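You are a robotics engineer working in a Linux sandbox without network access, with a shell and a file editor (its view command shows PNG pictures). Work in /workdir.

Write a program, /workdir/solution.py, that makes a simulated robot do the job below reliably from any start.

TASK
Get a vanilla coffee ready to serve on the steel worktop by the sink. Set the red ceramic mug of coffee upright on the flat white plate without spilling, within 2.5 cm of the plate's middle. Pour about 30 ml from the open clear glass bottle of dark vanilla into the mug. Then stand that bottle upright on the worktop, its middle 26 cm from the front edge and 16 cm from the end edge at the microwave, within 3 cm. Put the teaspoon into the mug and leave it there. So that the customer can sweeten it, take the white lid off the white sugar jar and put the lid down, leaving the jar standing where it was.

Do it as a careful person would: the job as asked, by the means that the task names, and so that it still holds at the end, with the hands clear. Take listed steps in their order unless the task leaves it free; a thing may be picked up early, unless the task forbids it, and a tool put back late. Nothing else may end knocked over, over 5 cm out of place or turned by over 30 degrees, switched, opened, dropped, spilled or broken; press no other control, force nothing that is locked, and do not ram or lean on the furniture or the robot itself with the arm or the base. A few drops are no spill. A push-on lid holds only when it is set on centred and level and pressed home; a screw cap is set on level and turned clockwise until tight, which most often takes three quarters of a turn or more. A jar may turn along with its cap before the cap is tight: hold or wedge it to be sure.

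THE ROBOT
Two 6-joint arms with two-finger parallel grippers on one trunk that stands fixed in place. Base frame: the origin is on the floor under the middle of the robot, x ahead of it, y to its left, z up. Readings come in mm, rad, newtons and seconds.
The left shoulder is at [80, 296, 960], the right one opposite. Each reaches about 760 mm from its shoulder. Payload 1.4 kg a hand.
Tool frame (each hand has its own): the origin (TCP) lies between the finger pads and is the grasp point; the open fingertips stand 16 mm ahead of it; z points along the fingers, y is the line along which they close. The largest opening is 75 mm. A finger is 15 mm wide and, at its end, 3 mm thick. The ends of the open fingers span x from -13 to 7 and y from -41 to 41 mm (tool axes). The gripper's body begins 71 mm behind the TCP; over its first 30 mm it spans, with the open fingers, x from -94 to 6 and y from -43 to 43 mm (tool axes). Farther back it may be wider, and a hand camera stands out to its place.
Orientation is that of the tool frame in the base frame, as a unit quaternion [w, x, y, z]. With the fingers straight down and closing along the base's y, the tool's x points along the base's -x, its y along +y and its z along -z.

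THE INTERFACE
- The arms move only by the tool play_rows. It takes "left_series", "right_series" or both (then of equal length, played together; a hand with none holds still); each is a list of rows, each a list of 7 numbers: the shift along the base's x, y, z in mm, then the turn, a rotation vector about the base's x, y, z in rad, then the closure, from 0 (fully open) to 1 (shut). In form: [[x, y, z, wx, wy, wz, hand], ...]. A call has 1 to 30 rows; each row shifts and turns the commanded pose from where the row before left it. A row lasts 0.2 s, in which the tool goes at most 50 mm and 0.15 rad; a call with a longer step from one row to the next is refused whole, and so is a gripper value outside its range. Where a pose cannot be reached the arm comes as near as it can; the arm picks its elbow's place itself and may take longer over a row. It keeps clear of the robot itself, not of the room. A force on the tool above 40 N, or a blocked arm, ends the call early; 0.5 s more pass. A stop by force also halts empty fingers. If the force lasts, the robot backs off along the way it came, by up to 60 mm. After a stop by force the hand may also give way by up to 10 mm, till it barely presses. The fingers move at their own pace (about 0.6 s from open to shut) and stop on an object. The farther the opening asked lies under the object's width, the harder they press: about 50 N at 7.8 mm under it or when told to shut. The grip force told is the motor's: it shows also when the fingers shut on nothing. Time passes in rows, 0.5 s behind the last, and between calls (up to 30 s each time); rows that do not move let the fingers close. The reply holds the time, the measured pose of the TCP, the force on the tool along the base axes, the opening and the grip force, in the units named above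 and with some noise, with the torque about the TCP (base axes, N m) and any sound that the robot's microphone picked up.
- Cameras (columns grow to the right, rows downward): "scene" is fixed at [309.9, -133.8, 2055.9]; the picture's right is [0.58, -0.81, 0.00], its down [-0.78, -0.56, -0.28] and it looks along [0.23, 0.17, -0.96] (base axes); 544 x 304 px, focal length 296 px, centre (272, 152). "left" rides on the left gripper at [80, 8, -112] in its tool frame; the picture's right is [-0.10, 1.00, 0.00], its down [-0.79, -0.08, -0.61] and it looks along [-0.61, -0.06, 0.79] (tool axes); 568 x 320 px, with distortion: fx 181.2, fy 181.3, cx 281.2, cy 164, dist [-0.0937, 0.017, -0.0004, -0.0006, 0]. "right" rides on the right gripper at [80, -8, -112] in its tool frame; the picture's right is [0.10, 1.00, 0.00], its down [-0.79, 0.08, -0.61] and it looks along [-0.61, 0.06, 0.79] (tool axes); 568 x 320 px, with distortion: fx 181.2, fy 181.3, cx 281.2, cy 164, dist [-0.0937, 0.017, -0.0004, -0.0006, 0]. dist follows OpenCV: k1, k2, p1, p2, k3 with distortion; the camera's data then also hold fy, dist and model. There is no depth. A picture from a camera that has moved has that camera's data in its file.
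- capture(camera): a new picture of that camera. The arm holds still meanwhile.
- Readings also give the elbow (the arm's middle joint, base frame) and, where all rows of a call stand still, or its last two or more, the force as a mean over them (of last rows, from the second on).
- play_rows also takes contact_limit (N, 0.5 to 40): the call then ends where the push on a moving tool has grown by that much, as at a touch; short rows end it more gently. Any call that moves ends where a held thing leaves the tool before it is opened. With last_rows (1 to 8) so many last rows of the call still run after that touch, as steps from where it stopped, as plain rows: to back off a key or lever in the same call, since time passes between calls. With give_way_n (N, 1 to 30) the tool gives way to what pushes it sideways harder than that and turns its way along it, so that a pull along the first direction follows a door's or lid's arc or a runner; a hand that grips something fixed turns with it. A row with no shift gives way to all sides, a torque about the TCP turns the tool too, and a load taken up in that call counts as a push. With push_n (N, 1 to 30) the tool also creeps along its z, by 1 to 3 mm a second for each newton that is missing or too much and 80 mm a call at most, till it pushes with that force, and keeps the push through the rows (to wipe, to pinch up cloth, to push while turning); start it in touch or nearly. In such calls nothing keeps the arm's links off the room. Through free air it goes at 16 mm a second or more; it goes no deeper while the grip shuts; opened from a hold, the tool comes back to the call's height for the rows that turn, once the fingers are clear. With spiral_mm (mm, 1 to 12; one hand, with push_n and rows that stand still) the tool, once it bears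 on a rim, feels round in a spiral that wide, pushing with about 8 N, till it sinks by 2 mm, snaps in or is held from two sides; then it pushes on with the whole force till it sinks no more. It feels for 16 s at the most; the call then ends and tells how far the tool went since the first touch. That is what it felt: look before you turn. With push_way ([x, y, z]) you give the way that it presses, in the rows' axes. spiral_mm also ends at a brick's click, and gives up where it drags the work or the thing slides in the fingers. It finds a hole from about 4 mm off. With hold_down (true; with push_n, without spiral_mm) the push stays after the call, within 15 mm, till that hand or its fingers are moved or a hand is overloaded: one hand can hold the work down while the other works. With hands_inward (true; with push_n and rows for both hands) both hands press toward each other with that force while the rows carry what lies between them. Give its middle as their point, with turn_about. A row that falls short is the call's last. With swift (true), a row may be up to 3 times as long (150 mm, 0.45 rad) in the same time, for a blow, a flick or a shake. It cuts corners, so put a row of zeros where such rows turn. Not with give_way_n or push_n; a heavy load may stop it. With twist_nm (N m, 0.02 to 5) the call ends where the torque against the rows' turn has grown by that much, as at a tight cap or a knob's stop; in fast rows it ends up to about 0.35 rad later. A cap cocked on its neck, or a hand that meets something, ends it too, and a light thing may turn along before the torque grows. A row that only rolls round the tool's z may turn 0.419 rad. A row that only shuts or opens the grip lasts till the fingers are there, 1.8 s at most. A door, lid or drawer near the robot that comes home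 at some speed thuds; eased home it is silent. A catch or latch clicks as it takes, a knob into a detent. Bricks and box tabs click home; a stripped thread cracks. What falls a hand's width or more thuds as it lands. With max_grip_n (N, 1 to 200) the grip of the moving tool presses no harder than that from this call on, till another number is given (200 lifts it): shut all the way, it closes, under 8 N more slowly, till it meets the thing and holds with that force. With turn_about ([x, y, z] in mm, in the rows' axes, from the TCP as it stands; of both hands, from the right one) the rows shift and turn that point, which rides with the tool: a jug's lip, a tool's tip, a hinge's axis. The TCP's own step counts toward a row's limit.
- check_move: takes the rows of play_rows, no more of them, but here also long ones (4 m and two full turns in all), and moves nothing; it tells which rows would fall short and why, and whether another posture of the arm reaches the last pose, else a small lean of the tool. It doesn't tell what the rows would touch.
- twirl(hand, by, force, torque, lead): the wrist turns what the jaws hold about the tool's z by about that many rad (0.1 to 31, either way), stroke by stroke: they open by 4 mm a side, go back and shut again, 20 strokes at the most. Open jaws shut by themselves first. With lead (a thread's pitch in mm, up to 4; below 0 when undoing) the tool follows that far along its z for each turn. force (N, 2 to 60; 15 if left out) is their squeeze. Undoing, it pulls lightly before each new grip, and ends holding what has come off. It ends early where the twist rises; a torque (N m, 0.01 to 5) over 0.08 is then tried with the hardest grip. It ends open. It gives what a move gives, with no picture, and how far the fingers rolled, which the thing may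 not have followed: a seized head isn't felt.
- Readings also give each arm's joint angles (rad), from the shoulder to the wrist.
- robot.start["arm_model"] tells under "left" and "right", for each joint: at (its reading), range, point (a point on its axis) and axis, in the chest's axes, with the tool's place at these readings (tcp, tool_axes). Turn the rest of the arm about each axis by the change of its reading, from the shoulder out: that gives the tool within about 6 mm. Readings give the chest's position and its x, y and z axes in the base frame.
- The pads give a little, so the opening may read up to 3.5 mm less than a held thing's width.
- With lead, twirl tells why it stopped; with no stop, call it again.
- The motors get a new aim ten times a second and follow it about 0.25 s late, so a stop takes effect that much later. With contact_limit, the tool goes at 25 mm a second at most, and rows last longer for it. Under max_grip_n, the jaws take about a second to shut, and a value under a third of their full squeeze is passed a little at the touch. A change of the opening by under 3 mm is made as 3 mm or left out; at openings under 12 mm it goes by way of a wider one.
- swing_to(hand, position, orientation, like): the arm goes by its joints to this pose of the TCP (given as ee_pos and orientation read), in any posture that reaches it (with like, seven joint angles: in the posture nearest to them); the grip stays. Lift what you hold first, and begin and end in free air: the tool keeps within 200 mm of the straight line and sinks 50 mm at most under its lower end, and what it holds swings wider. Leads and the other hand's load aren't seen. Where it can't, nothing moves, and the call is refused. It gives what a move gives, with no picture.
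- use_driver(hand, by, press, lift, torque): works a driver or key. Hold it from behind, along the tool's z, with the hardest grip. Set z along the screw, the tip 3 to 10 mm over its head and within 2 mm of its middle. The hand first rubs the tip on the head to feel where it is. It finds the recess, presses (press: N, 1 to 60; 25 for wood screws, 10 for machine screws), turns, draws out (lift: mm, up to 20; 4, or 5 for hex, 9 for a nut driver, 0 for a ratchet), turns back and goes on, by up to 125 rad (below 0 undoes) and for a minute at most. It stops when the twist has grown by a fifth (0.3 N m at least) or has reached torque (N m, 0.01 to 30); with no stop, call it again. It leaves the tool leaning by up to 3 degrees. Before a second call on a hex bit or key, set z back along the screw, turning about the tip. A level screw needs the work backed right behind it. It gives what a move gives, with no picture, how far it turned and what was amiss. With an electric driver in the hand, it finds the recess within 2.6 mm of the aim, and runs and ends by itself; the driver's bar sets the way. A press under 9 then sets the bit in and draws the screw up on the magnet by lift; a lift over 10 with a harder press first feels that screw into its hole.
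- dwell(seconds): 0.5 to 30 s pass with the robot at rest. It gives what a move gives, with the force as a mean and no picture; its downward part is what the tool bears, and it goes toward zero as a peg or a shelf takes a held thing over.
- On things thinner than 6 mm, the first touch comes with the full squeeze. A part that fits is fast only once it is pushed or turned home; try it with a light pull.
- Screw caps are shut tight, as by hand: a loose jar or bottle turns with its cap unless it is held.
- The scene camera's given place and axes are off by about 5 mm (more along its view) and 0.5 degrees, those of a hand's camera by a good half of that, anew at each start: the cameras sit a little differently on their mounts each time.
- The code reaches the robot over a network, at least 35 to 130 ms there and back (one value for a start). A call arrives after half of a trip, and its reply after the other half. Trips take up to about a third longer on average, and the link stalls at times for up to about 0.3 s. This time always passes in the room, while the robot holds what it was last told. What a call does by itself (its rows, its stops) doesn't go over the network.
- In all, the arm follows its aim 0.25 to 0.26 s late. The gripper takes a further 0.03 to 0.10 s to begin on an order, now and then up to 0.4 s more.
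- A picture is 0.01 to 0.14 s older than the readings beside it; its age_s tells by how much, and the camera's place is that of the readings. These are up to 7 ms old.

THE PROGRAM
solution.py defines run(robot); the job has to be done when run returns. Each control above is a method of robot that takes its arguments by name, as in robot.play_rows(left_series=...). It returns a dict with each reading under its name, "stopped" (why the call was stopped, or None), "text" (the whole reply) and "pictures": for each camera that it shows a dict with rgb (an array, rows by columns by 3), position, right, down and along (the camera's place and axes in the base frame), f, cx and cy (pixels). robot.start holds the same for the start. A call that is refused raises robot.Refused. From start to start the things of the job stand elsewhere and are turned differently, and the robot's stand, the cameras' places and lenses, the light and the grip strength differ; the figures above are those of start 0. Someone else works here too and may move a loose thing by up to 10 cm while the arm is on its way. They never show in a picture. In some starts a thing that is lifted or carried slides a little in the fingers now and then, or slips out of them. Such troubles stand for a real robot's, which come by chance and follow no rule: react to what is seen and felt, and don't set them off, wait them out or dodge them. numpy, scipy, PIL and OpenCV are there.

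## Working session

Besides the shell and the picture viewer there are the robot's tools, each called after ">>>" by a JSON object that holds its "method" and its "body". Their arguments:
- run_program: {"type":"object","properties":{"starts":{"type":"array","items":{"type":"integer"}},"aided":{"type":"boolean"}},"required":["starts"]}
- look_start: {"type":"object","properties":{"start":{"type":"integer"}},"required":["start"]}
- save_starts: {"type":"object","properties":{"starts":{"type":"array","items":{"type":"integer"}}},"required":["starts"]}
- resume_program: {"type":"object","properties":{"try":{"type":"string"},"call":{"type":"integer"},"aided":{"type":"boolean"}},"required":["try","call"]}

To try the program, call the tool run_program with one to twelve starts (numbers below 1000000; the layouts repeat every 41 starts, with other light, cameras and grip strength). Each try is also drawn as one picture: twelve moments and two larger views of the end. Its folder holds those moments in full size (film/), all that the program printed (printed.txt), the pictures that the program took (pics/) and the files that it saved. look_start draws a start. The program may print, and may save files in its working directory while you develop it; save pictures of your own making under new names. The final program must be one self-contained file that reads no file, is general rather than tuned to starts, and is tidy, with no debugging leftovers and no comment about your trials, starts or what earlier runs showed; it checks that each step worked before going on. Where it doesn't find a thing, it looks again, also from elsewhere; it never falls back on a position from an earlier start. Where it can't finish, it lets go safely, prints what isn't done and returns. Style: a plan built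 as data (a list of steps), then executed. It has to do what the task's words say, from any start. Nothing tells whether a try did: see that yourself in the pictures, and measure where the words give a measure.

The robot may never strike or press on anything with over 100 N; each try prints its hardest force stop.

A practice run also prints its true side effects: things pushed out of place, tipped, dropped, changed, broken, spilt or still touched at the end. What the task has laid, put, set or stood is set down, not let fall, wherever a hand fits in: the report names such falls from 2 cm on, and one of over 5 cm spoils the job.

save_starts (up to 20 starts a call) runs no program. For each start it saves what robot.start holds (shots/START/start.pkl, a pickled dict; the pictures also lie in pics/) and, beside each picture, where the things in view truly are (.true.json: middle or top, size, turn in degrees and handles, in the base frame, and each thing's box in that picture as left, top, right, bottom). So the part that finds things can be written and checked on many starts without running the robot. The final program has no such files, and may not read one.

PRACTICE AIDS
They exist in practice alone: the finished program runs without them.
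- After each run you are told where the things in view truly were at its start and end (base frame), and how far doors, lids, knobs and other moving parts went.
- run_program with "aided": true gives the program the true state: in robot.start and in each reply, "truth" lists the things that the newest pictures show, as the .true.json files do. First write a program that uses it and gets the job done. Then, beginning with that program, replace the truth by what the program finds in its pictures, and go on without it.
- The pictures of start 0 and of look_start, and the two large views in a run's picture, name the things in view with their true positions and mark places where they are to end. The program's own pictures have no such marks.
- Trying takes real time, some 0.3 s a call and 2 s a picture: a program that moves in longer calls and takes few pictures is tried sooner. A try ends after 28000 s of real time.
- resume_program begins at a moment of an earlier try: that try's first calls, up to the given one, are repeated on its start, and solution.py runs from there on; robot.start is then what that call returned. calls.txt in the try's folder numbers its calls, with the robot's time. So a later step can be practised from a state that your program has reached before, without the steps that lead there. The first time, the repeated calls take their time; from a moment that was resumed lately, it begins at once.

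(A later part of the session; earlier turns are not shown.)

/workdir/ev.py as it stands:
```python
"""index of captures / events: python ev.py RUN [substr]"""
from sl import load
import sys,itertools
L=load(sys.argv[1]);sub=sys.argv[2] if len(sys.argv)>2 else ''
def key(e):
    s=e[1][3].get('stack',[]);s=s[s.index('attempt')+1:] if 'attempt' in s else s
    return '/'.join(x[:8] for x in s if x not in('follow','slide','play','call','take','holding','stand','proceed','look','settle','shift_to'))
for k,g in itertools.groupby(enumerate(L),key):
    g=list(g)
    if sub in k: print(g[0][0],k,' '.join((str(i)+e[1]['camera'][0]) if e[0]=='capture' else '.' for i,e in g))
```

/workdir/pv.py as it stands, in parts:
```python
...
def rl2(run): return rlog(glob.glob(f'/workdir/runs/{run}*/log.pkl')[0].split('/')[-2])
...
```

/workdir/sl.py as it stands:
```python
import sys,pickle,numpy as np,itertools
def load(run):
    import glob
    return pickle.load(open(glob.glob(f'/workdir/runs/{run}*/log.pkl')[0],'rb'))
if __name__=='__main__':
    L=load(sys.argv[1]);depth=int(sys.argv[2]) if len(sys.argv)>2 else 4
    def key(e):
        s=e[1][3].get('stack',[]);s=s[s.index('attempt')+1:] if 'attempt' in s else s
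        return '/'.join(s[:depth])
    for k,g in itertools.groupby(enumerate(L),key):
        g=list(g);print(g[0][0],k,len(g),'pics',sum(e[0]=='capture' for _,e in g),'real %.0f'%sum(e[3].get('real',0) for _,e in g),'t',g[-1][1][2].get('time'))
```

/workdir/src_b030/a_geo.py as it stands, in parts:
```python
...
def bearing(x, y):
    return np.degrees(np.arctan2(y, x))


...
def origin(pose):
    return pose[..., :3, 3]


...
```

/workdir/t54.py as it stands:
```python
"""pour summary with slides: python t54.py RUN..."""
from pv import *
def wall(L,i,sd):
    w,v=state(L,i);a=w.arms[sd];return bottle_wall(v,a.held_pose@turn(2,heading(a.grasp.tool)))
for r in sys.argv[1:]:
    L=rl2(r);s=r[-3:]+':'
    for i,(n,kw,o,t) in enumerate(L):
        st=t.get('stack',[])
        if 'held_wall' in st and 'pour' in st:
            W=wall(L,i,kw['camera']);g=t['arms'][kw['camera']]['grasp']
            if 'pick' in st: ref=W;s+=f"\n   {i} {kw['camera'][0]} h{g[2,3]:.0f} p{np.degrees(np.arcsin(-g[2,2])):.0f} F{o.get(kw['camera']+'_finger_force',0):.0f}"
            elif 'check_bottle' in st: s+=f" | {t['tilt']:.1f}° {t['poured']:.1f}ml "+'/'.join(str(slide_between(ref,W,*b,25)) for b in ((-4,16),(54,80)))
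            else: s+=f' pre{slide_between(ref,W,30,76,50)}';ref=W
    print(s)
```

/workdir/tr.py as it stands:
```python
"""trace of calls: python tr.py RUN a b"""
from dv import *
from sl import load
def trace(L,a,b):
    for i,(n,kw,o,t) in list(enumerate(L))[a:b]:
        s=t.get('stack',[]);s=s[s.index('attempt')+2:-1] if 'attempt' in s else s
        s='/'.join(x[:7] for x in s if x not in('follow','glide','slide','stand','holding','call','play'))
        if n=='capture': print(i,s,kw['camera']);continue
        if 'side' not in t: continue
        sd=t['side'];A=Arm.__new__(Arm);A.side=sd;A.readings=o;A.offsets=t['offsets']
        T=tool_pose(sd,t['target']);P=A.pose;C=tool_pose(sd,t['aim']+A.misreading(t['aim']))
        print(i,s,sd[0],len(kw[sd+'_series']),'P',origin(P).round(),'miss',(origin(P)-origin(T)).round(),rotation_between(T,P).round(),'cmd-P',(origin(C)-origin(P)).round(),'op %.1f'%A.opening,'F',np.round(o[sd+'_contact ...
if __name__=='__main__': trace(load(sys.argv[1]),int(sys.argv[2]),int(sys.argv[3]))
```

>>> {"method": "run_program", "body": {"starts": [2075,3001,3002,3003,3004,3005,3006,3007,3008,3009,3010,3011]}}

```text
start 2075: the program ran to its end; ended at 394 s after 231 calls; force stops 0; side effects: none; picture: runs/033_start2075/film.png
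truly, at the start (base frame, mm): mug middle [471.0, -434.0, 958.0], turned 90.0 degrees; side plate middle [580.0, -234.0, 920.0], turned 90.0 degrees; vanilla bottle middle [773.0, 10.0, 987.0], turned 103.0 degrees; left back counter worktop top [662.0, -77.0, 910.0], turned -90.0 degrees; teaspoon middle [420.0, -294.0, 917.0], turned -180.0 degrees; sugar jar middle [408.0, -188.0, 978.0], turned -166.0 degrees; brown vanilla cap middle [500.0, 230.0, 918.0], turned 90.0 degrees; microwave timer dial middle [530.0, 446.0, 948.0], turned to 0.0 degrees (shut 0.0, open 300.0); microwave power dial middle [530.0, 446.0, 1045.0], turned to 180.0 degrees (shut 0.0, open 180.0)
truly, at the end (base frame, mm): mug middle [572.0, -221.0, 964.0], turned 121.0 degrees; side plate middle [580.0, -234.0, 920.0], turned 90.0 degrees; vanilla bottle middle [610.0, 137.0, 987.0], turned 117.0 degrees; left back counter worktop top [662.0, -77.0, 910.0], turned -90.0 degrees; teaspoon middle [599.0, -223.0, 987.0], turned -118.0 degrees; sugar jar middle [406.0, -189.0, 978.0], turned -166.0 degrees; white sugar lid middle [449.0, -368.0, 925.0], turned 119.0 degrees; microwave power dial middle [530.0, 446.0, 1045.0], turned to 180.0 degrees (shut 0.0, open 180.0); brown vanilla cap middle [500.0, 230.0, 918.0], turned 90.0 degrees; microwave timer dial middle [530.0, 446.0, 948.0], turned to 0.0 degrees (shut 0.0, open 300.0)
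truly, parts that move: microwave timer dial turns from 0 (shut) to 300 (open) degrees: 0 at the start, 0 to 0 on the way, 0 at the end; microwave power dial turns from 0 (shut) to 180 (open) degrees: 180 at the start, 180 to 180 on the way, 180 at the end; washing-up liquid pump slides from 0 (shut) to 14 (open) mm: -0 at the start, -0 to -0 on the way, -0 at the end
All is done.
calls 232 real 1567 cpu 66

start 3001: the program ran to its end; ended at 421 s after 249 calls; force stops 0; side effects: none; picture: runs/033_start3001/film.png
truly, at the start (base frame, mm): mug middle [546.0, -114.0, 957.0], turned 90.0 degrees; side plate middle [705.0, 56.0, 920.0], turned -90.0 degrees; vanilla bottle middle [666.0, 362.0, 987.0], turned -24.0 degrees; left back counter worktop top [762.0, 223.0, 910.0], turned -90.0 degrees; teaspoon middle [487.0, 71.0, 917.0], turned -86.0 degrees; white sugar lid middle [564.0, 294.0, 1044.0], turned 65.0 degrees; brown vanilla cap middle [600.0, 530.0, 918.0], turned 90.0 degrees; back counter cupboard door middle [501.0, 278.0, 515.0], turned to 0.0 degrees (shut 0.0, open 94.0)
truly, at the end (base frame, mm): mug middle [698.0, 64.0, 964.0], turned 66.0 degrees; side plate middle [705.0, 56.0, 920.0], turned -91.0 degrees; vanilla bottle middle [702.0, 437.0, 987.0], turned 39.0 degrees; left back counter worktop top [762.0, 223.0, 910.0], turned -90.0 degrees; teaspoon middle [714.0, 43.0, 988.0], turned 163.0 degrees; sugar jar middle [567.0, 291.0, 978.0], turned 70.0 degrees
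truly, parts that move: back counter cupboard door turns from 0 (shut) to 94 (open) degrees: 0 at the start, 0 to 0 on the way, 0 at the end; washing-up liquid pump slides from 0 (shut) to 14 (open) mm: -0 at the start, -0 to -0 on the way, -0 at the end; microwave power dial turns from 0 (shut) to 180 (open) degrees: 180 at the start, 180 to 180 on the way, 180 at the end; microwave timer dial turns from 0 (shut) to 300 (open) degrees: 0 at the start, 0 to 0 on the way, 0 at the end; tap spout turns from 0 (shut) to 60 (open) degrees: 0 at the start, 0 to 0 on the way, 0 at the end
All is done.
calls 250 real 1849 cpu 58

start 3002: the program ran to its end; ended at 503 s after 298 calls; force stops 0; side effects: none; picture: runs/033_start3002/film.png
truly, at the start (base frame, mm): mug middle [523.0, -282.0, 957.0], turned 90.0 degrees; side plate middle [611.0, -90.0, 920.0], turned 90.0 degrees; vanilla bottle middle [818.0, 141.0, 987.0], turned 18.0 degrees; left back counter worktop top [612.0, -27.0, 910.0], turned -90.0 degrees; teaspoon middle [367.0, -164.0, 917.0], turned 19.0 degrees; sugar jar middle [565.0, 76.0, 978.0], turned -159.0 degrees; brown vanilla cap middle [450.0, 280.0, 918.0], turned 90.0 degrees; microwave power dial middle [480.0, 497.0, 1045.0], turned to 180.0 degrees (shut 0.0, open 180.0); microwave timer dial middle [480.0, 497.0, 948.0], turned to 0.0 degrees (shut 0.0, open 300.0); white sugar lid middle [565.0, 76.0, 1044.0], turned -159.0 degrees
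truly, at the end (base frame, mm): mug middle [605.0, -82.0, 964.0], turned 125.0 degrees; side plate middle [611.0, -90.0, 920.0], turned 90.0 degrees; vanilla bottle middle [566.0, 193.0, 987.0], turned 18.0 degrees; left back counter worktop top [612.0, -27.0, 910.0], turned -90.0 degrees; teaspoon middle [630.0, -86.0, 984.0], turned -179.0 degrees; sugar jar middle [560.0, 88.0, 978.0], turned -158.0 degrees; white sugar lid middle [401.0, 202.0, 925.0], turned -30.0 degrees; microwave power dial middle [480.0, 497.0, 1045.0], turned to 180.0 degrees (shut 0.0, open 180.0); brown vanilla cap middle [450.0, 280.0, 918.0], turned 90.0 degrees; microwave timer dial middle [480.0, 497.0, 948.0], turned to 0.0 degrees (shut 0.0, open 300.0)
truly, parts that move: microwave power dial turns from 0 (shut) to 180 (open) degrees: 180 at the start, 180 to 180 on the way, 180 at the end; microwave timer dial turns from 0 (shut) to 300 (open) degrees: 0 at the start, 0 to 0 on the way, 0 at the end; washing-up liquid pump slides from 0 (shut) to 14 (open) mm: -0 at the start, -0 to -0 on the way, -0 at the end
All is done.
calls 299 real 1793 cpu 96

start 3003: the program ran to its end; ended at 416 s after 238 calls; force stops 0; side effects: none; picture: runs/033_start3003/film.png
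truly, at the start (base frame, mm): mug middle [646.0, -323.0, 957.0], turned 90.0 degrees; side plate middle [619.0, -140.0, 920.0], turned 90.0 degrees; vanilla bottle middle [794.0, 73.0, 987.0], turned -176.0 degrees; left back counter worktop top [662.0, -77.0, 910.0], turned -90.0 degrees; teaspoon middle [463.0, -331.0, 917.0], turned -74.0 degrees; sugar jar middle [444.0, 3.0, 978.0], turned 0.0 degrees; brown vanilla cap middle [500.0, 230.0, 918.0], turned 90.0 degrees; microwave timer dial middle [530.0, 446.0, 948.0], turned to 0.0 degrees (shut 0.0, open 300.0); white sugar lid middle [444.0, 3.0, 1044.0], turned 0.0 degrees; back counter cupboard door middle [401.0, -22.0, 515.0], turned to 0.0 degrees (shut 0.0, open 94.0)
truly, at the end (base frame, mm): mug middle [620.0, -126.0, 964.0], turned 116.0 degrees; side plate middle [619.0, -140.0, 920.0], turned 90.0 degrees; vanilla bottle middle [613.0, 138.0, 987.0], turned -162.0 degrees; left back counter worktop top [662.0, -77.0, 910.0], turned -90.0 degrees; teaspoon middle [647.0, -133.0, 987.0], turned -158.0 degrees; sugar jar middle [443.0, 2.0, 978.0], turned -1.0 degrees; microwave power dial middle [530.0, 446.0, 1045.0], turned to 180.0 degrees (shut 0.0, open 180.0); brown vanilla cap middle [500.0, 230.0, 918.0], turned 90.0 degrees; microwave timer dial middle [530.0, 446.0, 948.0], turned to 0.0 degrees (shut 0.0, open 300.0); white sugar lid middle [475.0, 118.0, 925.0], turned 60.0 degrees
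truly, parts that move: microwave timer dial turns from 0 (shut) to 300 (open) degrees: 0 at the start, 0 to 0 on the way, 0 at the end; back counter cupboard door turns from 0 (shut) to 94 (open) degrees: 0 at the start, 0 to 0 on the way, 0 at the end; microwave power dial turns from 0 (shut) to 180 (open) degrees: 180 at the start, 180 to 180 on the way, 180 at the end; washing-up liquid pump slides from 0 (shut) to 14 (open) mm: -0 at the start, -0 to -0 on the way, -0 at the end; tap spout turns from 0 (shut) to 60 (open) degrees: 0 at the start, 0 to 0 on the way, 0 at the end
Trouble (set the mug on the plate): the mug has slid in the fingers
All is done.
calls 239 real 1636 cpu 74

start 3004: the program ran to its end; ended at 446 s after 265 calls; force stops 0; side effects: none; picture: runs/033_start3004/film.png
truly, at the start (base frame, mm): mug middle [651.0, -304.0, 957.0], turned 90.0 degrees; side plate middle [561.0, -45.0, 920.0], turned 85.0 degrees; vanilla bottle middle [683.0, 111.0, 987.0], turned -48.0 degrees; left back counter worktop top [662.0, 23.0, 910.0], turned -90.0 degrees; teaspoon middle [408.0, -70.0, 917.0], turned 101.0 degrees; sugar jar middle [493.0, 114.0, 978.0], turned -103.0 degrees; brown vanilla cap middle [500.0, 330.0, 918.0], turned 90.0 degrees; white sugar lid middle [493.0, 114.0, 1044.0], turned -103.0 degrees; microwave timer dial middle [530.0, 547.0, 948.0], turned to 0.0 degrees (shut 0.0, open 300.0); back counter cupboard door middle [401.0, 78.0, 515.0], turned to 0.0 degrees (shut 0.0, open 94.0)
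truly, at the end (base frame, mm): mug middle [559.0, -35.0, 964.0], turned 125.0 degrees; side plate middle [561.0, -45.0, 920.0], turned 85.0 degrees; vanilla bottle middle [625.0, 240.0, 987.0], turned -8.0 degrees; left back counter worktop top [662.0, 23.0, 910.0], turned -90.0 degrees; teaspoon middle [589.0, -35.0, 989.0], turned -142.0 degrees; sugar jar middle [491.0, 116.0, 978.0], turned -100.0 degrees; white sugar lid middle [443.0, 223.0, 925.0], turned 19.0 degrees; brown vanilla cap middle [500.0, 330.0, 918.0], turned 90.0 degrees; microwave power dial middle [530.0, 547.0, 1045.0], turned to 180.0 degrees (shut 0.0, open 180.0); microwave timer dial middle [530.0, 547.0, 948.0], turned to 0.0 degrees (shut 0.0, open 300.0)
truly, parts that move: microwave timer dial turns from 0 (shut) to 300 (open) degrees: 0 at the start, 0 to 0 on the way, 0 at the end; back counter cupboard door turns from 0 (shut) to 94 (open) degrees: 0 at the start, 0 to 0 on the way, 0 at the end; microwave power dial turns from 0 (shut) to 180 (open) degrees: 180 at the start, 180 to 180 on the way, 180 at the end; washing-up liquid pump slides from 0 (shut) to 14 (open) mm: -0 at the start, -0 to -0 on the way, -0 at the end; tap spout turns from 0 (shut) to 60 (open) degrees: 0 at the start, 0 to 0 on the way, 0 at the end
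Trouble (put the teaspoon into the mug): the right arm was stopped: stopped in row 6 (right hand): the held thing left the tool; the commanded pose is now the measured one
All is done.
calls 266 real 1812 cpu 73

start 3005: the program ran to its end; ended at 425 s after 257 calls; force stops 0; side effects: none; picture: runs/033_start3005/film.png
truly, at the start (base frame, mm): mug middle [666.0, -299.0, 957.0], turned 90.0 degrees; side plate middle [580.0, -89.0, 920.0], turned 90.0 degrees; vanilla bottle middle [601.0, 145.0, 987.0], turned -30.0 degrees; left back counter worktop top [662.0, 23.0, 910.0], turned -90.0 degrees; teaspoon middle [441.0, -272.0, 917.0], turned -134.0 degrees; sugar jar middle [505.0, 203.0, 978.0], turned -70.0 degrees; brown vanilla cap middle [500.0, 330.0, 918.0], turned 90.0 degrees; white sugar lid middle [505.0, 203.0, 1044.0], turned -70.0 degrees; microwave timer dial middle [530.0, 547.0, 948.0], turned to 0.0 degrees (shut 0.0, open 300.0); microwave power dial middle [530.0, 547.0, 1045.0], turned to 180.0 degrees (shut 0.0, open 180.0); back counter cupboard door middle [401.0, 78.0, 515.0], turned to 0.0 degrees (shut 0.0, open 94.0)
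truly, at the end (base frame, mm): mug middle [586.0, -72.0, 964.0], turned 112.0 degrees; side plate middle [580.0, -89.0, 920.0], turned 90.0 degrees; vanilla bottle middle [611.0, 239.0, 987.0], turned -12.0 degrees; left back counter worktop top [662.0, 23.0, 910.0], turned -90.0 degrees; teaspoon middle [608.0, -83.0, 984.0], turned -167.0 degrees; sugar jar middle [508.0, 206.0, 978.0], turned -73.0 degrees; white sugar lid middle [410.0, 313.0, 925.0], turned 48.0 degrees; brown vanilla cap middle [500.0, 330.0, 918.0], turned 90.0 degrees; microwave power dial middle [530.0, 547.0, 1045.0], turned to 180.0 degrees (shut 0.0, open 180.0); microwave timer dial middle [530.0, 547.0, 948.0], turned to 0.0 degrees (shut 0.0, open 300.0)
truly, parts that move: microwave timer dial turns from 0 (shut) to 300 (open) degrees: 0 at the start, 0 to 0 on the way, 0 at the end; microwave power dial turns from 0 (shut) to 180 (open) degrees: 180 at the start, 180 to 180 on the way, 180 at the end; back counter cupboard door turns from 0 (shut) to 94 (open) degrees: 0 at the start, 0 to 0 on the way, 0 at the end; washing-up liquid pump slides from 0 (shut) to 14 (open) mm: -0 at the start, -0 to -0 on the way, -0 at the end; tap spout turns from 0 (shut) to 60 (open) degrees: 0 at the start, 0 to 0 on the way, 0 at the end
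Trouble (set the mug on the plate): the mug has slid in the fingers
All is done.
calls 258 real 1776 cpu 77

start 3006: the program ran to its end; ended at 329 s after 200 calls; force stops 0; side effects: none; picture: runs/033_start3006/film.png
truly, at the start (base frame, mm): mug middle [681.0, -295.0, 957.0], turned 90.0 degrees; side plate middle [637.0, -40.0, 920.0], turned 90.0 degrees; vanilla bottle middle [682.0, 149.0, 987.0], turned -133.0 degrees; left back counter worktop top [662.0, 23.0, 910.0], turned -90.0 degrees; teaspoon middle [415.0, -187.0, 917.0], turned -64.0 degrees; sugar jar middle [448.0, 131.0, 978.0], turned 100.0 degrees; brown vanilla cap middle [500.0, 330.0, 918.0], turned 90.0 degrees; white sugar lid middle [448.0, 131.0, 1044.0], turned 100.0 degrees; microwave timer dial middle [530.0, 547.0, 948.0], turned to 0.0 degrees (shut 0.0, open 300.0); microwave power dial middle [530.0, 547.0, 1045.0], turned to 180.0 degrees (shut 0.0, open 180.0); back counter cupboard door middle [401.0, 78.0, 515.0], turned to 0.0 degrees (shut 0.0, open 94.0)
truly, at the end (base frame, mm): mug middle [632.0, -33.0, 964.0], turned 113.0 degrees; side plate middle [637.0, -40.0, 920.0], turned 90.0 degrees; vanilla bottle middle [616.0, 235.0, 987.0], turned -118.0 degrees; left back counter worktop top [662.0, 23.0, 910.0], turned -90.0 degrees; teaspoon middle [654.0, -40.0, 985.0], turned -147.0 degrees; sugar jar middle [447.0, 131.0, 978.0], turned 99.0 degrees; white sugar lid middle [432.0, 248.0, 925.0], turned 165.0 degrees; brown vanilla cap middle [500.0, 330.0, 918.0], turned 90.0 degrees; microwave power dial middle [530.0, 547.0, 1045.0], turned to 180.0 degrees (shut 0.0, open 180.0); microwave timer dial middle [530.0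, 547.0, 948.0], turned to 0.0 degrees (shut 0.0, open 300.0)
truly, parts that move: microwave timer dial turns from 0 (shut) to 300 (open) degrees: 0 at the start, 0 to 0 on the way, 0 at the end; microwave power dial turns from 0 (shut) to 180 (open) degrees: 180 at the start, 180 to 180 on the way, 180 at the end; back counter cupboard door turns from 0 (shut) to 94 (open) degrees: 0 at the start, 0 to 0 on the way, 0 at the end; washing-up liquid pump slides from 0 (shut) to 14 (open) mm: -0 at the start, -0 to -0 on the way, -0 at the end; tap spout turns from 0 (shut) to 60 (open) degrees: 0 at the start, 0 to 0 on the way, 0 at the end; tap lever turns from 0 (shut) to 40 (open) degrees: -0 at the start, -0 to -0 on the way, -0 at the end
All is done.
calls 201 real 1507 cpu 50

start 3007: the program ran to its end; ended at 363 s after 218 calls; force stops 0; side effects: none; picture: runs/033_start3007/film.png
truly, at the start (base frame, mm): mug middle [497.0, -276.0, 957.0], turned 90.0 degrees; side plate middle [527.0, -73.0, 920.0], turned 168.0 degrees; vanilla bottle middle [662.0, 236.0, 987.0], turned 23.0 degrees; left back counter worktop top [612.0, 73.0, 910.0], turned -90.0 degrees; teaspoon middle [344.0, -212.0, 917.0], turned 122.0 degrees; sugar jar middle [468.0, 150.0, 978.0], turned 43.0 degrees; brown vanilla cap middle [450.0, 380.0, 918.0], turned 90.0 degrees; white sugar lid middle [468.0, 150.0, 1044.0], turned 43.0 degrees; microwave power dial middle [480.0, 596.0, 1045.0], turned to 180.0 degrees (shut 0.0, open 180.0); microwave timer dial middle [480.0, 596.0, 948.0], turned to 0.0 degrees (shut 0.0, open 300.0)
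truly, at the end (base frame, mm): mug middle [523.0, -66.0, 964.0], turned 111.0 degrees; side plate middle [527.0, -73.0, 920.0], turned 168.0 degrees; vanilla bottle middle [563.0, 284.0, 987.0], turned 37.0 degrees; left back counter worktop top [612.0, 73.0, 910.0], turned -90.0 degrees; teaspoon middle [548.0, -76.0, 985.0], turned -144.0 degrees; sugar jar middle [474.0, 148.0, 978.0], turned 42.0 degrees; white sugar lid middle [380.0, 235.0, 925.0], turned 172.0 degrees; brown vanilla cap middle [450.0, 380.0, 918.0], turned 90.0 degrees; microwave power dial middle [480.0, 596.0, 1045.0], turned to 180.0 degrees (shut 0.0, open 180.0); microwave timer dial middle [480.0, 596.0, 948.0], turned to 0.0 degrees (shut 0.0, open 300.0)
truly, parts that move: microwave power dial turns from 0 (shut) to 180 (open) degrees: 180 at the start, 180 to 180 on the way, 180 at the end; microwave timer dial turns from 0 (shut) to 300 (open) degrees: 0 at the start, 0 to 0 on the way, 0 at the end; tap spout turns from 0 (shut) to 60 (open) degrees: 0 at the start, 0 to 0 on the way, 0 at the end; washing-up liquid pump slides from 0 (shut) to 14 (open) mm: -0 at the start, -0 to -0 on the way, -0 at the end
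All is done.
calls 219 real 1735 cpu 57

start 3008: the program ran to its end; ended at 416 s after 267 calls; force stops 0; side effects: none; picture: runs/033_start3008/film.png
truly, at the start (base frame, mm): mug middle [609.0, -273.0, 957.0], turned 90.0 degrees; side plate middle [589.0, -16.0, 920.0], turned -99.0 degrees; vanilla bottle middle [709.0, 278.0, 987.0], turned -72.0 degrees; left back counter worktop top [662.0, 23.0, 910.0], turned -90.0 degrees; teaspoon middle [437.0, 24.0, 917.0], turned 93.0 degrees; sugar jar middle [435.0, 246.0, 978.0], turned -41.0 degrees; brown vanilla cap middle [500.0, 330.0, 918.0], turned 90.0 degrees; white sugar lid middle [435.0, 246.0, 1044.0], turned -41.0 degrees; microwave timer dial middle [530.0, 547.0, 948.0], turned to 0.0 degrees (shut 0.0, open 300.0)
truly, at the end (base frame, mm): mug middle [598.0, -5.0, 964.0], turned 121.0 degrees; side plate middle [589.0, -16.0, 920.0], turned -99.0 degrees; vanilla bottle middle [613.0, 238.0, 987.0], turned -51.0 degrees; left back counter worktop top [662.0, 23.0, 910.0], turned -90.0 degrees; teaspoon middle [626.0, -29.0, 986.0], turned 151.0 degrees; sugar jar middle [439.0, 247.0, 978.0], turned 27.0 degrees; white sugar lid middle [413.0, 344.0, 925.0], turned 108.0 degrees; brown vanilla cap middle [500.0, 330.0, 918.0], turned 90.0 degrees; microwave power dial middle [530.0, 547.0, 1045.0], turned to 180.0 degrees (shut 0.0, open 180.0); microwave timer dial middle [530.0, 547.0, 948.0], turned to 0.0 degrees (shut 0.0, open 300.0)
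truly, parts that move: microwave timer dial turns from 0 (shut) to 300 (open) degrees: 0 at the start, 0 to 0 on the way, 0 at the end; microwave power dial turns from 0 (shut) to 180 (open) degrees: 180 at the start, 180 to 180 on the way, 180 at the end; washing-up liquid pump slides from 0 (shut) to 14 (open) mm: -0 at the start, -0 to -0 on the way, -0 at the end; tap spout turns from 0 (shut) to 60 (open) degrees: 0 at the start, 0 to 0 on the way, 0 at the end; back counter cupboard door turns from 0 (shut) to 94 (open) degrees: 0 at the start, 0 to 0 on the way, 0 at the end
All is done.
calls 268 real 1590 cpu 57

start 3009: the program ran to its end; ended at 507 s after 299 calls; force stops 0; side effects: none; picture: runs/033_start3009/film.png
truly, at the start (base frame, mm): mug middle [491.0, -265.0, 957.0], turned 90.0 degrees; side plate middle [580.0, -93.0, 920.0], turned 90.0 degrees; vanilla bottle middle [595.0, 91.0, 987.0], turned 152.0 degrees; left back counter worktop top [662.0, 23.0, 910.0], turned -90.0 degrees; teaspoon middle [386.0, -153.0, 917.0], turned -114.0 degrees; sugar jar middle [431.0, -23.0, 978.0], turned 0.0 degrees; brown vanilla cap middle [500.0, 330.0, 918.0], turned 90.0 degrees; white sugar lid middle [431.0, -23.0, 1044.0], turned 0.0 degrees; microwave timer dial middle [530.0, 547.0, 948.0], turned to 0.0 degrees (shut 0.0, open 300.0); back counter cupboard door middle [401.0, 78.0, 515.0], turned to 0.0 degrees (shut 0.0, open 94.0)
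truly, at the end (base frame, mm): mug middle [575.0, -84.0, 964.0], turned 74.0 degrees; side plate middle [580.0, -93.0, 920.0], turned 90.0 degrees; vanilla bottle middle [622.0, 235.0, 987.0], turned -156.0 degrees; left back counter worktop top [662.0, 23.0, 910.0], turned -90.0 degrees; teaspoon middle [585.0, -95.0, 984.0], turned -165.0 degrees; sugar jar middle [429.0, -24.0, 978.0], turned 0.0 degrees; white sugar lid middle [436.0, -200.0, 925.0], turned -61.0 degrees; brown vanilla cap middle [500.0, 330.0, 918.0], turned 90.0 degrees; microwave power dial middle [530.0, 547.0, 1045.0], turned to 180.0 degrees (shut 0.0, open 180.0); microwave timer dial middle [530.0, 547.0, 948.0], turned to 0.0 degrees (shut 0.0, open 300.0)
truly, parts that move: microwave timer dial turns from 0 (shut) to 300 (open) degrees: 0 at the start, 0 to 0 on the way, 0 at the end; back counter cupboard door turns from 0 (shut) to 94 (open) degrees: 0 at the start, 0 to 0 on the way, 0 at the end; microwave power dial turns from 0 (shut) to 180 (open) degrees: 180 at the start, 180 to 180 on the way, 180 at the end; washing-up liquid pump slides from 0 (shut) to 14 (open) mm: -0 at the start, -0 to -0 on the way, -0 at the end
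Trouble (set the mug on the plate): the mug has slid in the fingers
All is done.
calls 300 real 1867 cpu 94

start 3010: the program ran to its end; ended at 378 s after 227 calls; force stops 0; side effects: none; picture: runs/033_start3010/film.png
truly, at the start (base frame, mm): mug middle [691.0, -415.0, 957.0], turned 90.0 degrees; side plate middle [597.0, -229.0, 920.0], turned -172.0 degrees; vanilla bottle middle [657.0, 64.0, 987.0], turned -114.0 degrees; left back counter worktop top [662.0, -77.0, 910.0], turned -90.0 degrees; teaspoon middle [435.0, -330.0, 917.0], turned 107.0 degrees; sugar jar middle [403.0, -115.0, 978.0], turned -159.0 degrees; brown vanilla cap middle [500.0, 230.0, 918.0], turned 90.0 degrees; white sugar lid middle [403.0, -115.0, 1044.0], turned -159.0 degrees; microwave timer dial middle [530.0, 446.0, 948.0], turned to 0.0 degrees (shut 0.0, open 300.0); microwave power dial middle [530.0, 446.0, 1045.0], turned to 180.0 degrees (shut 0.0, open 180.0); back counter cupboard door middle [401.0, -22.0, 515.0], turned to 0.0 degrees (shut 0.0, open 94.0)
truly, at the end (base frame, mm): mug middle [599.0, -218.0, 964.0], turned 112.0 degrees; side plate middle [597.0, -229.0, 920.0], turned -172.0 degrees; vanilla bottle middle [607.0, 137.0, 987.0], turned -90.0 degrees; left back counter worktop top [662.0, -77.0, 910.0], turned -90.0 degrees; teaspoon middle [624.0, -234.0, 985.0], turned 179.0 degrees; sugar jar middle [402.0, -115.0, 978.0], turned -157.0 degrees; microwave power dial middle [530.0, 446.0, 1045.0], turned to 180.0 degrees (shut 0.0, open 180.0); brown vanilla cap middle [500.0, 230.0, 918.0], turned 90.0 degrees; microwave timer dial middle [530.0, 446.0, 948.0], turned to 0.0 degrees (shut 0.0, open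 300.0); white sugar lid middle [436.0, 87.0, 925.0], turned 173.0 degrees
truly, parts that move: microwave timer dial turns from 0 (shut) to 300 (open) degrees: 0 at the start, 0 to 0 on the way, 0 at the end; microwave power dial turns from 0 (shut) to 180 (open) degrees: 180 at the start, 180 to 180 on the way, 180 at the end; back counter cupboard door turns from 0 (shut) to 94 (open) degrees: 0 at the start, 0 to 0 on the way, 0 at the end; washing-up liquid pump slides from 0 (shut) to 14 (open) mm: -0 at the start, -0 to -0 on the way, -0 at the end; tap spout turns from 0 (shut) to 60 (open) degrees: 0 at the start, 0 to 0 on the way, 0 at the end; microwave door turns from 0 (shut) to 100 (open) degrees: 0 at the start, 0 to 0 on the way, 0 at the end
All is done.
calls 228 real 1498 cpu 56

start 3011: the program ran to its end; ended at 383 s after 230 calls; force stops 0; side effects: none; picture: runs/033_start3011/film.png
truly, at the start (base frame, mm): mug middle [604.0, -125.0, 957.0], turned 90.0 degrees; side plate middle [580.0, 64.0, 920.0], turned 90.0 degrees; vanilla bottle middle [696.0, 383.0, 987.0], turned 141.0 degrees; left back counter worktop top [662.0, 223.0, 910.0], turned -90.0 degrees; teaspoon middle [364.0, 8.0, 917.0], turned -89.0 degrees; sugar jar middle [396.0, 155.0, 978.0], turned -158.0 degrees; brown vanilla cap middle [500.0, 530.0, 918.0], turned 90.0 degrees; white sugar lid middle [396.0, 155.0, 1044.0], turned -158.0 degrees; back counter cupboard door middle [401.0, 278.0, 515.0], turned to 0.0 degrees (shut 0.0, open 94.0); plug middle [896.0, -260.0, 926.0], turned -90.0 degrees; microwave timer dial middle [530.0, 746.0, 948.0], turned to 0.0 degrees (shut 0.0, open 300.0); left back counter sink cupboard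 door middle [401.0, -238.0, 443.0], turned to 0.0 degrees (shut 0.0, open 94.0)
truly, at the end (base frame, mm): mug middle [578.0, 73.0, 964.0], turned 66.0 degrees; side plate middle [580.0, 64.0, 920.0], turned 90.0 degrees; vanilla bottle middle [614.0, 435.0, 987.0], turned 148.0 degrees; left back counter worktop top [662.0, 223.0, 910.0], turned -90.0 degrees; teaspoon middle [581.0, 66.0, 982.0], turned -146.0 degrees; sugar jar middle [398.0, 157.0, 978.0], turned -154.0 degrees; white sugar lid middle [438.0, 299.0, 925.0], turned -80.0 degrees; brown vanilla cap middle [500.0, 530.0, 918.0], turned 90.0 degrees
truly, parts that move: back counter cupboard door turns from 0 (shut) to 94 (open) degrees: 0 at the start, 0 to 0 on the way, 0 at the end; microwave timer dial turns from 0 (shut) to 300 (open) degrees: 0 at the start, 0 to 0 on the way, 0 at the end; left back counter sink cupboard door turns from 0 (shut) to 94 (open) degrees: 0 at the start, 0 to 0 on the way, 0 at the end; tap spout turns from 0 (shut) to 60 (open) degrees: 0 at the start, 0 to 0 on the way, 0 at the end; washing-up liquid pump slides from 0 (shut) to 14 (open) mm: -0 at the start, -0 to -0 on the way, -0 at the end; tap lever turns from 0 (shut) to 40 (open) degrees: -0 at the start, -0 to -0 on the way, -0 at the end; microwave power dial turns from 0 (shut) to 180 (open) degrees: 180 at the start, 180 to 180 on the way, 180 at the end
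All is done.
calls 231 real 1466 cpu 56
```

```bash
cd /workdir && python t54.py $(ls runs | grep ^033) 2>&1 | cut -c1-200 | tail -30; python ev.py 033_start3008 2>&1 | tail -40 | cut -c1-200
```

```text
075:
   66 l h105 p3 F0
   91 r h75 p17 F0 pre0 | 94.0° 6.5ml 0/0 | 96.2° 19.5ml 0/0 | 97.6° 28.9ml -1/0
001:
   68 l h65 p22 F0 pre0 | 91.0° 3.2ml 0/-3 | 93.2° 11.8ml 0/-2 | 95.5° 20.8ml 0/-1 | 96.5° 29.5ml 0/0
002:
   63 l h105 p3 F0
   86 l h89 p10 F0 pre1 | 94.0° 9.3ml -2/-2 | 96.2° 20.7ml -1/-2 | 97.3° 27.9ml 0/0
003:
   77 l h105 p3 F0
   101 r h65 p22 F0 pre0 | 94.0° 13.3ml 0/-1 | 96.2° 29.5ml 1/0
004:
   64 l h65 p22 F0 pre0 | 94.0° 10.7ml 0/0 | 96.2° 21.4ml 0/1 | 97.2° 25.0ml 0/2 | 97.7° 28.6ml 0/4
005:
   81 r h65 p22 F0 pre0 | 94.0° 7.5ml -1/-1 | 96.2° 20.7ml -1/-1 | 97.3° 31.5ml 0/-1
006:
   65 l h65 p22 F0 pre-2 | 94.0° 5.4ml 1/1 | 96.2° 16.5ml 1/1 | 98.1° 27.0ml 0/1
007:
   64 l h75 p17 F0 pre-1 | 91.0° 3.6ml 1/1 | 93.2° 15.0ml 0/0 | 95.4° 25.5ml 0/1 | 95.9° 31.3ml 1/0
008:
   66 l h65 p22 F0 pre1 | 94.0° 13.7ml 0/0 | 96.2° 26.6ml 0/0
009:
   109 r h65 p22 F0 pre1 | 91.0° 3.1ml -1/-1 | 93.2° 12.5ml 1/0 | 95.5° 25.5ml 0/0 | 96.0° 34.4ml 0/0
010:
   70 r h65 p22 F0 pre0 | 94.0° 5.7ml 0/0 | 96.2° 17.6ml 0/0 | 97.9° 28.9ml 1/1
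011:
   64 l h65 p22 F0 pre0 | 94.0° 6.5ml 0/-1 | 96.2° 18.0ml 0/0 | 97.9° 27.3ml 0/0
196 lay_lid/put_asid/set_down/lower/touch_do . .
198 lay_lid/put_asid/set_down/let_go/relax .
199 lay_lid/put_asid/set_down/let_go/grip .
200 lay_lid/put_asid/set_down/let_go .
201 lay_lid/put_asid/review/park/travel .
202 lay_lid/put_asid/review 202s 203l 204r
205 review 205s 206l 207r
208 return_j/set_down/lower/carry/lift .
209 return_j/set_down/lower/carry .
210 return_j/set_down/lower/carry/steady .
211 return_j/set_down/lower/touch_do . .
213 return_j/set_down/let_go/relax .
214 return_j/set_down/let_go/grip .
215 return_j/set_down/let_go .
216 review/park/travel .
217 review 217s 218l 219r
220 return_j/pick/close_on/travel . 221l . 223l . 225l
226 return_j/pick/close_on . . . . .
231 return_j/pick/close_on/grip .
232 return_j/pick/lift .
233 return_j/pick/lift/steady .
234 return_j/set_down/lower/carry .
235 return_j/set_down/lower/touch_do . .
237 return_j/set_down/let_go/relax .
238 return_j/set_down/let_go/grip .
239 return_j/set_down/let_go .
240 review/park/travel .
241 review 241s 242l 243r
244 return_j/pick/close_on/travel . 245l . 247l . 249l
250 return_j/pick/close_on . . . . .
255 return_j/pick/close_on/grip .
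256 return_j/pick/lift .
257 return_j/pick/lift/steady .
258 return_j/set_down/lower/carry .
259 return_j/set_down/lower/touch_do . .
261 return_j/set_down/let_go/relax .
262 return_j/set_down/let_go/grip .
263 return_j/set_down/let_go .
264 review/park/travel .
265 review 265s 266l 267r
```

View /workdir/runs/033_start3008/film.png

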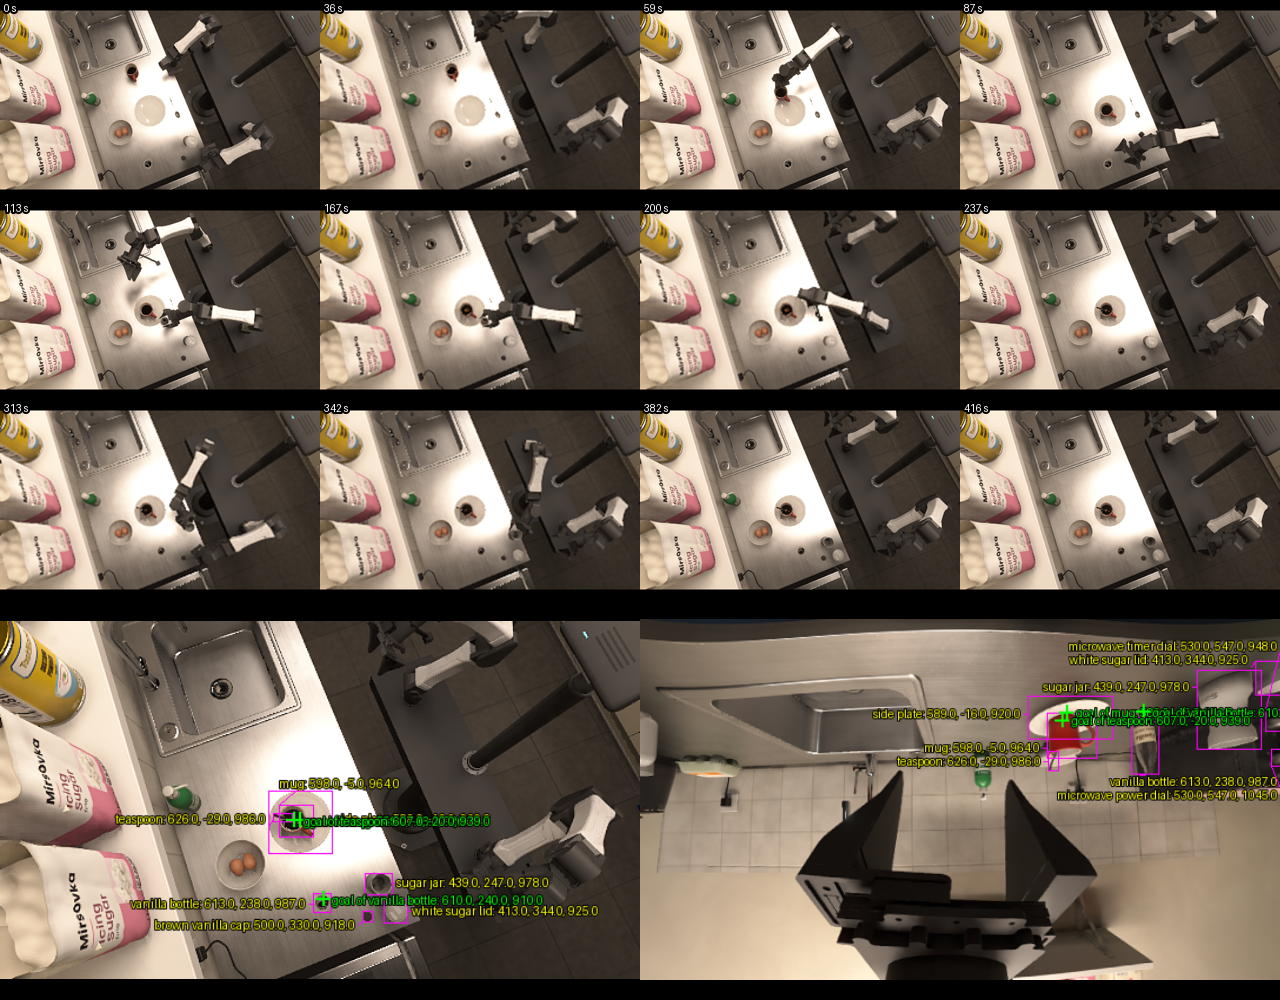

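```bash
cd /workdir && cat > t84.py <<'E'
from pv import *
L=rl2(sys.argv[1]);last=None
for i,e in enumerate(L):
    th=e[3].get('things',{})
    j=[(k,origin(p).round().tolist(),round(float(bearing(*p[:2,0]))),s) for k,(p,s) in th.items() if 'jar' in k]
    if j!=last: print(i,e[3].get('stack',[''])[-3:],j);last=j
E
python t84.py 033_start3008; grep -n "def relay" -A45 src/e_plan.py; grep -n "def plan_opening" -A50 src/e_plan.py
```

```text
0 [''] []
16 ['proceed', 'follow', 'play'] [('jar', [422.0, 249.0, 910.0], 0, np.True_)]
166 ['slide', 'follow', 'play'] []
172 ['proceed', 'follow', 'play'] [('jar', [398.0, 164.0, 910.0], 60, True)]
189 ['relax', 'follow', 'play'] []
214 ['let_go', 'grip', 'play'] [('open jar', [422.0, 249.0, 910.0], 0, False)]
220 ['proceed', 'follow', 'play'] [('open jar', [405.0, 198.0, 910.0], 0, True)]
232 ['slide', 'follow', 'play'] []
238 ['let_go', 'grip', 'play'] [('open jar', [422.0, 249.0, 910.0], 0, False)]
244 ['proceed', 'follow', 'play'] [('open jar', [442.0, 250.0, 910.0], 0, True)]
256 ['slide', 'follow', 'play'] []
262 ['let_go', 'grip', 'play'] [('open jar', [422.0, 249.0, 910.0], 0, False)]
370:def relay(world, name, pose, firsts, use):
371-    """Where best to set a thing down, after one of the first takings, so as to take it anew for a use."""
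372-    spots, tolls = free_spots(world, name, pose)
373-    at_spots = cache(partial(reach, world, name, spots))
374-
375-    def onward(use):
376-        best = np.full(tolls.shape, NO_WAY)
377-        for arm, grasp in product(world.arms.values(), GRASPS[name]):
378-            if possible(worth := np.max(use(arm, grasp))):
379-                merits = at_spots(arm, grasp)
380-                merits = merits.max(1, keepdims=True) if grasp.all_round else merits
381-                best = np.maximum(best, blend(merits, worth) - grasp.cost)
382-        return best - tolls
383-
384-    there, direct = np.full(tolls.shape, NO_WAY), onward(use)
385-    for merits, arm, grasp in firsts:
386-        there = np.maximum(there, blend(merits, at_spots(arm, grasp)[:, SPUN]).max(2) - grasp.cost)
387-    merits = blend(there, direct)
388-    if merits.max() < 5:        # it may go better by way of two places
389-        roundabout = onward(lambda *how: blend(at_spots(*how), direct).max())
390-        merits = np.maximum(merits, blend(there, roundabout) - 6)
391-    spot, spin = np.unravel_index(np.argmax(merits - apart(spots, pose)[:, None] / 100), merits.shape)
392-    return merits[spot, spin], spots[spot] @ SPINS[spin]
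393-
394-
395-def pour_tools(mug, grasp, facing, side, rise, tilt):
396-    """Tool poses that tip the bottle over the mug toward a side of the hand, which keeps facing one way."""
397-    tipped = (turn(1, tilt) @ turn(2, side - heading(grasp.tool))
398-              @ shift(z=-SHAPES["bottle"].height) @ grasp.tool)
399-    back = np.interp(tilt, TILTS, (132, 62, 16, 13, 12, 10))
400-    up = np.interp(tilt, TILTS, (100, 105, 82, 66, 57, 52)) + rise * np.interp(tilt, (20, 55), (1, 0))
401-    way = facing - bearing(tipped[..., 0, 2], tipped[..., 1, 2])
402-    return shift(*origin(mug)) @ turn(2, way) @ shift(-back, 0, MUG_RIM + up) @ tipped
403-
404-
405-def lookouts(world, arm, tried):
406-    """Postures in which the arm's camera looks into the mug: merits, joints, eyes and targets."""
407-    yaw, pitch, roll, across, down, distance = np.random.default_rng(0).uniform(
408-        (-110, -10, -118, -1.15, -0.55, 140), (110, 90, 118, 1.15, 0.55, 400), (120000, 6)).T
409-    cameras = aimed(yaw, pitch, roll) @ arm.mount
410-    rays = np.einsum("nij,nj->ni", cameras[:, :3, :3], columns(across, down, 1))
411-    rays /= norm(rays, axis=1, keepdims=True)
412-    mug = origin(world.things["mug"].pose)
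413-    cameras[:, :3, 3] = mug + (0, 0, MUG_RIM) - distance[:, None] * rays
414-    steep = np.degrees(np.arctan2(45 - distance * rays[:, 2], 34 + distance * norm(rays[:, :2], axis=1)))
415-    merits = COMFORT - (distance - 140) / 18 - ((steep - 51) / 4) ** 2
493:def plan_opening(world, jar):
494-    """Where one hand is to stand the jar and hold it, how it takes it, and how the other takes its lid."""
495-    places = np.concatenate([[jar], free_spots(world, "jar", jar)[0]])
496-    count = len(SPINS)
497-    best = (NO_WAY,)
498-    for holder, grasp in product(world.arms.values(), GRASPS["lid"]):
499-        puller, grasp = holder.other, grasp.moved(shift(z=LID_SEAT))
500-        holds = reach(world, "jar", places, holder, HOLDING)
501-        pulls = reach(world, "jar", places, puller, grasp)
502-        holds[1:] = blend(holds[1:], holds[0].max()) - apart(places[1:], jar)[:, None] / 50 - 10
503-        for across in count // 2 + np.arange(-2, 3):
504-            merits = blend(holds, np.roll(pulls, -across, 1)) - grasp.cost - (across - count // 2) ** 2
505-            place, spin = np.unravel_index(merits.argmax(), merits.shape)
506-            first = SPINS[holds[0].argmax() if place else spin]
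507-            if merits.max() > best[0]:
508-                best = (merits.max(), places[place] @ SPINS[spin] @ inv(first),
509-                        Choice(merits.max(), holder, HOLDING.moved(first)),
510-                        Choice(merits.max(), puller, grasp.moved(first @ SPINS[across])))
511-    if not possible(best[0]):
512-        raise Trouble("the two hands cannot meet at the jar")
513-    return best[1:]
```

```bash
cd /workdir && python pv.py 033_start3008 3 1 205 217 218 221 223 225 241 245 265 && python tr.py 033_start3008 186 218 | cut -c1-190
```

```text
186 pull_li/bear l 3 P [ 397.  163. 1050.] miss [3. 1. 2.] [ 0. -1.  0.] cmd-P [  6. -24.  39.] op 65.0 F [ -1.   4. -10.] pull 9 
187 pull_li/bear r 4 P [403. 159. 983.] miss [ 1. -4. -5.] [-0.  1. -0.] cmd-P [-27. -28. -99.] op 47.0 F [-1. -5. 12.] pull -12 
188 pull_li l 7 P [ 396.  154. 1089.] miss [ 2. -8. -1.] [-1. -1. -1.] cmd-P [-1. -3.  1.] op 65.0 F [-4.  0. -3.] pull 0.2 
189 relax r 8 P [405. 160. 990.] miss [2. 0. 8.] [ 1. -1.  0.] cmd-P [ 0. -0.  3.] op 47.0 F [2. 2. 1.] pull 0.0 
190 look scene
191 look left
192 look right
193 put_asi/set_dow/lower/carry/proceed l 20 P [ 399.  266. 1045.] miss [  1. -78.  74.] [ -0.  -1. -45.] cmd-P [-1.  1.  1.] op 65.0 F [5. 2. 3.] pull 0.2 
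194 put_asi/set_dow/lower/carry/proceed l 20 P [402. 339. 970.] miss [ 4. -5. -1.] [-1. -0. -1.] cmd-P [-1.  2. -3.] op 64.8 F [3. 1. 2.] pull 0.2 
195 put_asi/set_dow/lower/carry/proceed/steady/settle l 3 P [397. 344. 973.] miss [-1.  0.  2.] [-0. -0. -0.] cmd-P [-2.  1.  3.] op 64.8 F [ 1.  0. -2.] pull 0.2 
196 put_asi/set_dow/lower/touch_d/shift_t l 8 P [403. 345. 940.] miss [ 5.  1. 11.] [ 0. -2.  0.] cmd-P [ -6.  -2. -14.] op 64.8 F [-1. -0.  6.] pull 0.2 
197 put_asi/set_dow/lower/touch_d/shift_t l 4 P [407. 346. 933.] miss [ 9.  2. 14.] [ 1. -3.  0.] cmd-P [-11.  -3. -19.] op 64.7 F [-2.  0.  7.] pull 0.0 
198 put_asi/set_dow/let_go/relax l 3 P [408. 346. 935.] miss [ 1. -0.  1.] [ 0. -0.  0.] cmd-P [3. 0. 6.] op 64.7 F [-1.  0. -2.] pull 0.0 
199 put_asi/set_dow/let_go/grip l 2 P [408. 346. 935.] miss [1. 0. 1.] [ 0. -0.  0.] cmd-P [ 3. -0.  6.] op 74.7 F [ 1.  0. -2.] pull 0.0 
200 put_asi/set_dow/let_go/shift_t l 8 P [343. 338. 958.] miss [2. 0. 2.] [ 0. -1. -0.] cmd-P [-4. -1. -2.] op 74.7 F [ 3.  0. -1.] pull 0.0 
201 put_asi/review/park/travel/proceed l 10 P [ 226.  325. 1168.] miss [-1.  0.  2.] [ 0. -1. -0.] cmd-P [-2. -2.  1.] op 74.7 F [0. 0. 0.] pull 0.0 
202 put_asi/review/look scene
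203 put_asi/review/look left
204 put_asi/review/look right
205 look scene
206 look left
207 look right
208 set_dow/lower/carry/lift/shift_t r 7 P [ 406.  160. 1014.] miss [2. 1. 2.] [ 1. -1. -0.] cmd-P [ 0.  1. 24.] op 47.0 F [-1.  1. -4.] pull 2.0 
209 set_dow/lower/carry/proceed r 28 P [ 419.  247. 1007.] miss [0. 1. 6.] [ 1. -1. -0.] cmd-P [ 1.  4. 11.] op 47.0 F [ -4. -11.  -3.] pull 2.0 
210 set_dow/lower/carry/proceed/steady/settle r 3 P [ 421.  245. 1003.] miss [ 3. -1.  2.] [ 0. -0. -0.] cmd-P [1. 3. 8.] op 47.0 F [ -6. -10.  -3.] pull 2.0 
211 set_dow/lower/touch_d/shift_t r 5 P [418. 248. 988.] miss [0. 3. 9.] [ 1. -1.  0.] cmd-P [-1.  1. -3.] op 47.0 F [-0. -3.  1.] pull 2.0 
212 set_dow/lower/touch_d/shift_t r 6 P [419. 250. 987.] miss [ 1.  5. 18.] [ 2. -1.  0.] cmd-P [ -6.  -6. -36.] op 46.9 F [-0. -0.  5.] pull 0.0 
213 set_dow/let_go/relax r 4 P [420. 250. 989.] miss [ 0. -0.  2.] [ 0. -0. -0.] cmd-P [-1.  3. 10.] op 46.9 F [-0. -2. -2.] pull 0.0 
214 set_dow/let_go/grip r 2 P [420. 251. 990.] miss [0. 1. 3.] [ 0. -0.  0.] cmd-P [-1.  2.  9.] op 74.9 F [ 0. -2. -1.] pull 0.0 
215 set_dow/let_go/shift_t r 9 P [373. 214. 991.] miss [ 1.  0. -4.] [-1.  0.  0.] cmd-P [-3. -1.  9.] op 74.9 F [3. 5. 0.] pull 0.0 
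216 park/travel/proceed r 24 P [ 226. -324. 1167.] miss [-1.  1.  1.] [-0. -1.  0.] cmd-P [-2.  0.  2.] op 74.9 F [0. 0. 0.] pull 0.0 
217 look scene
```

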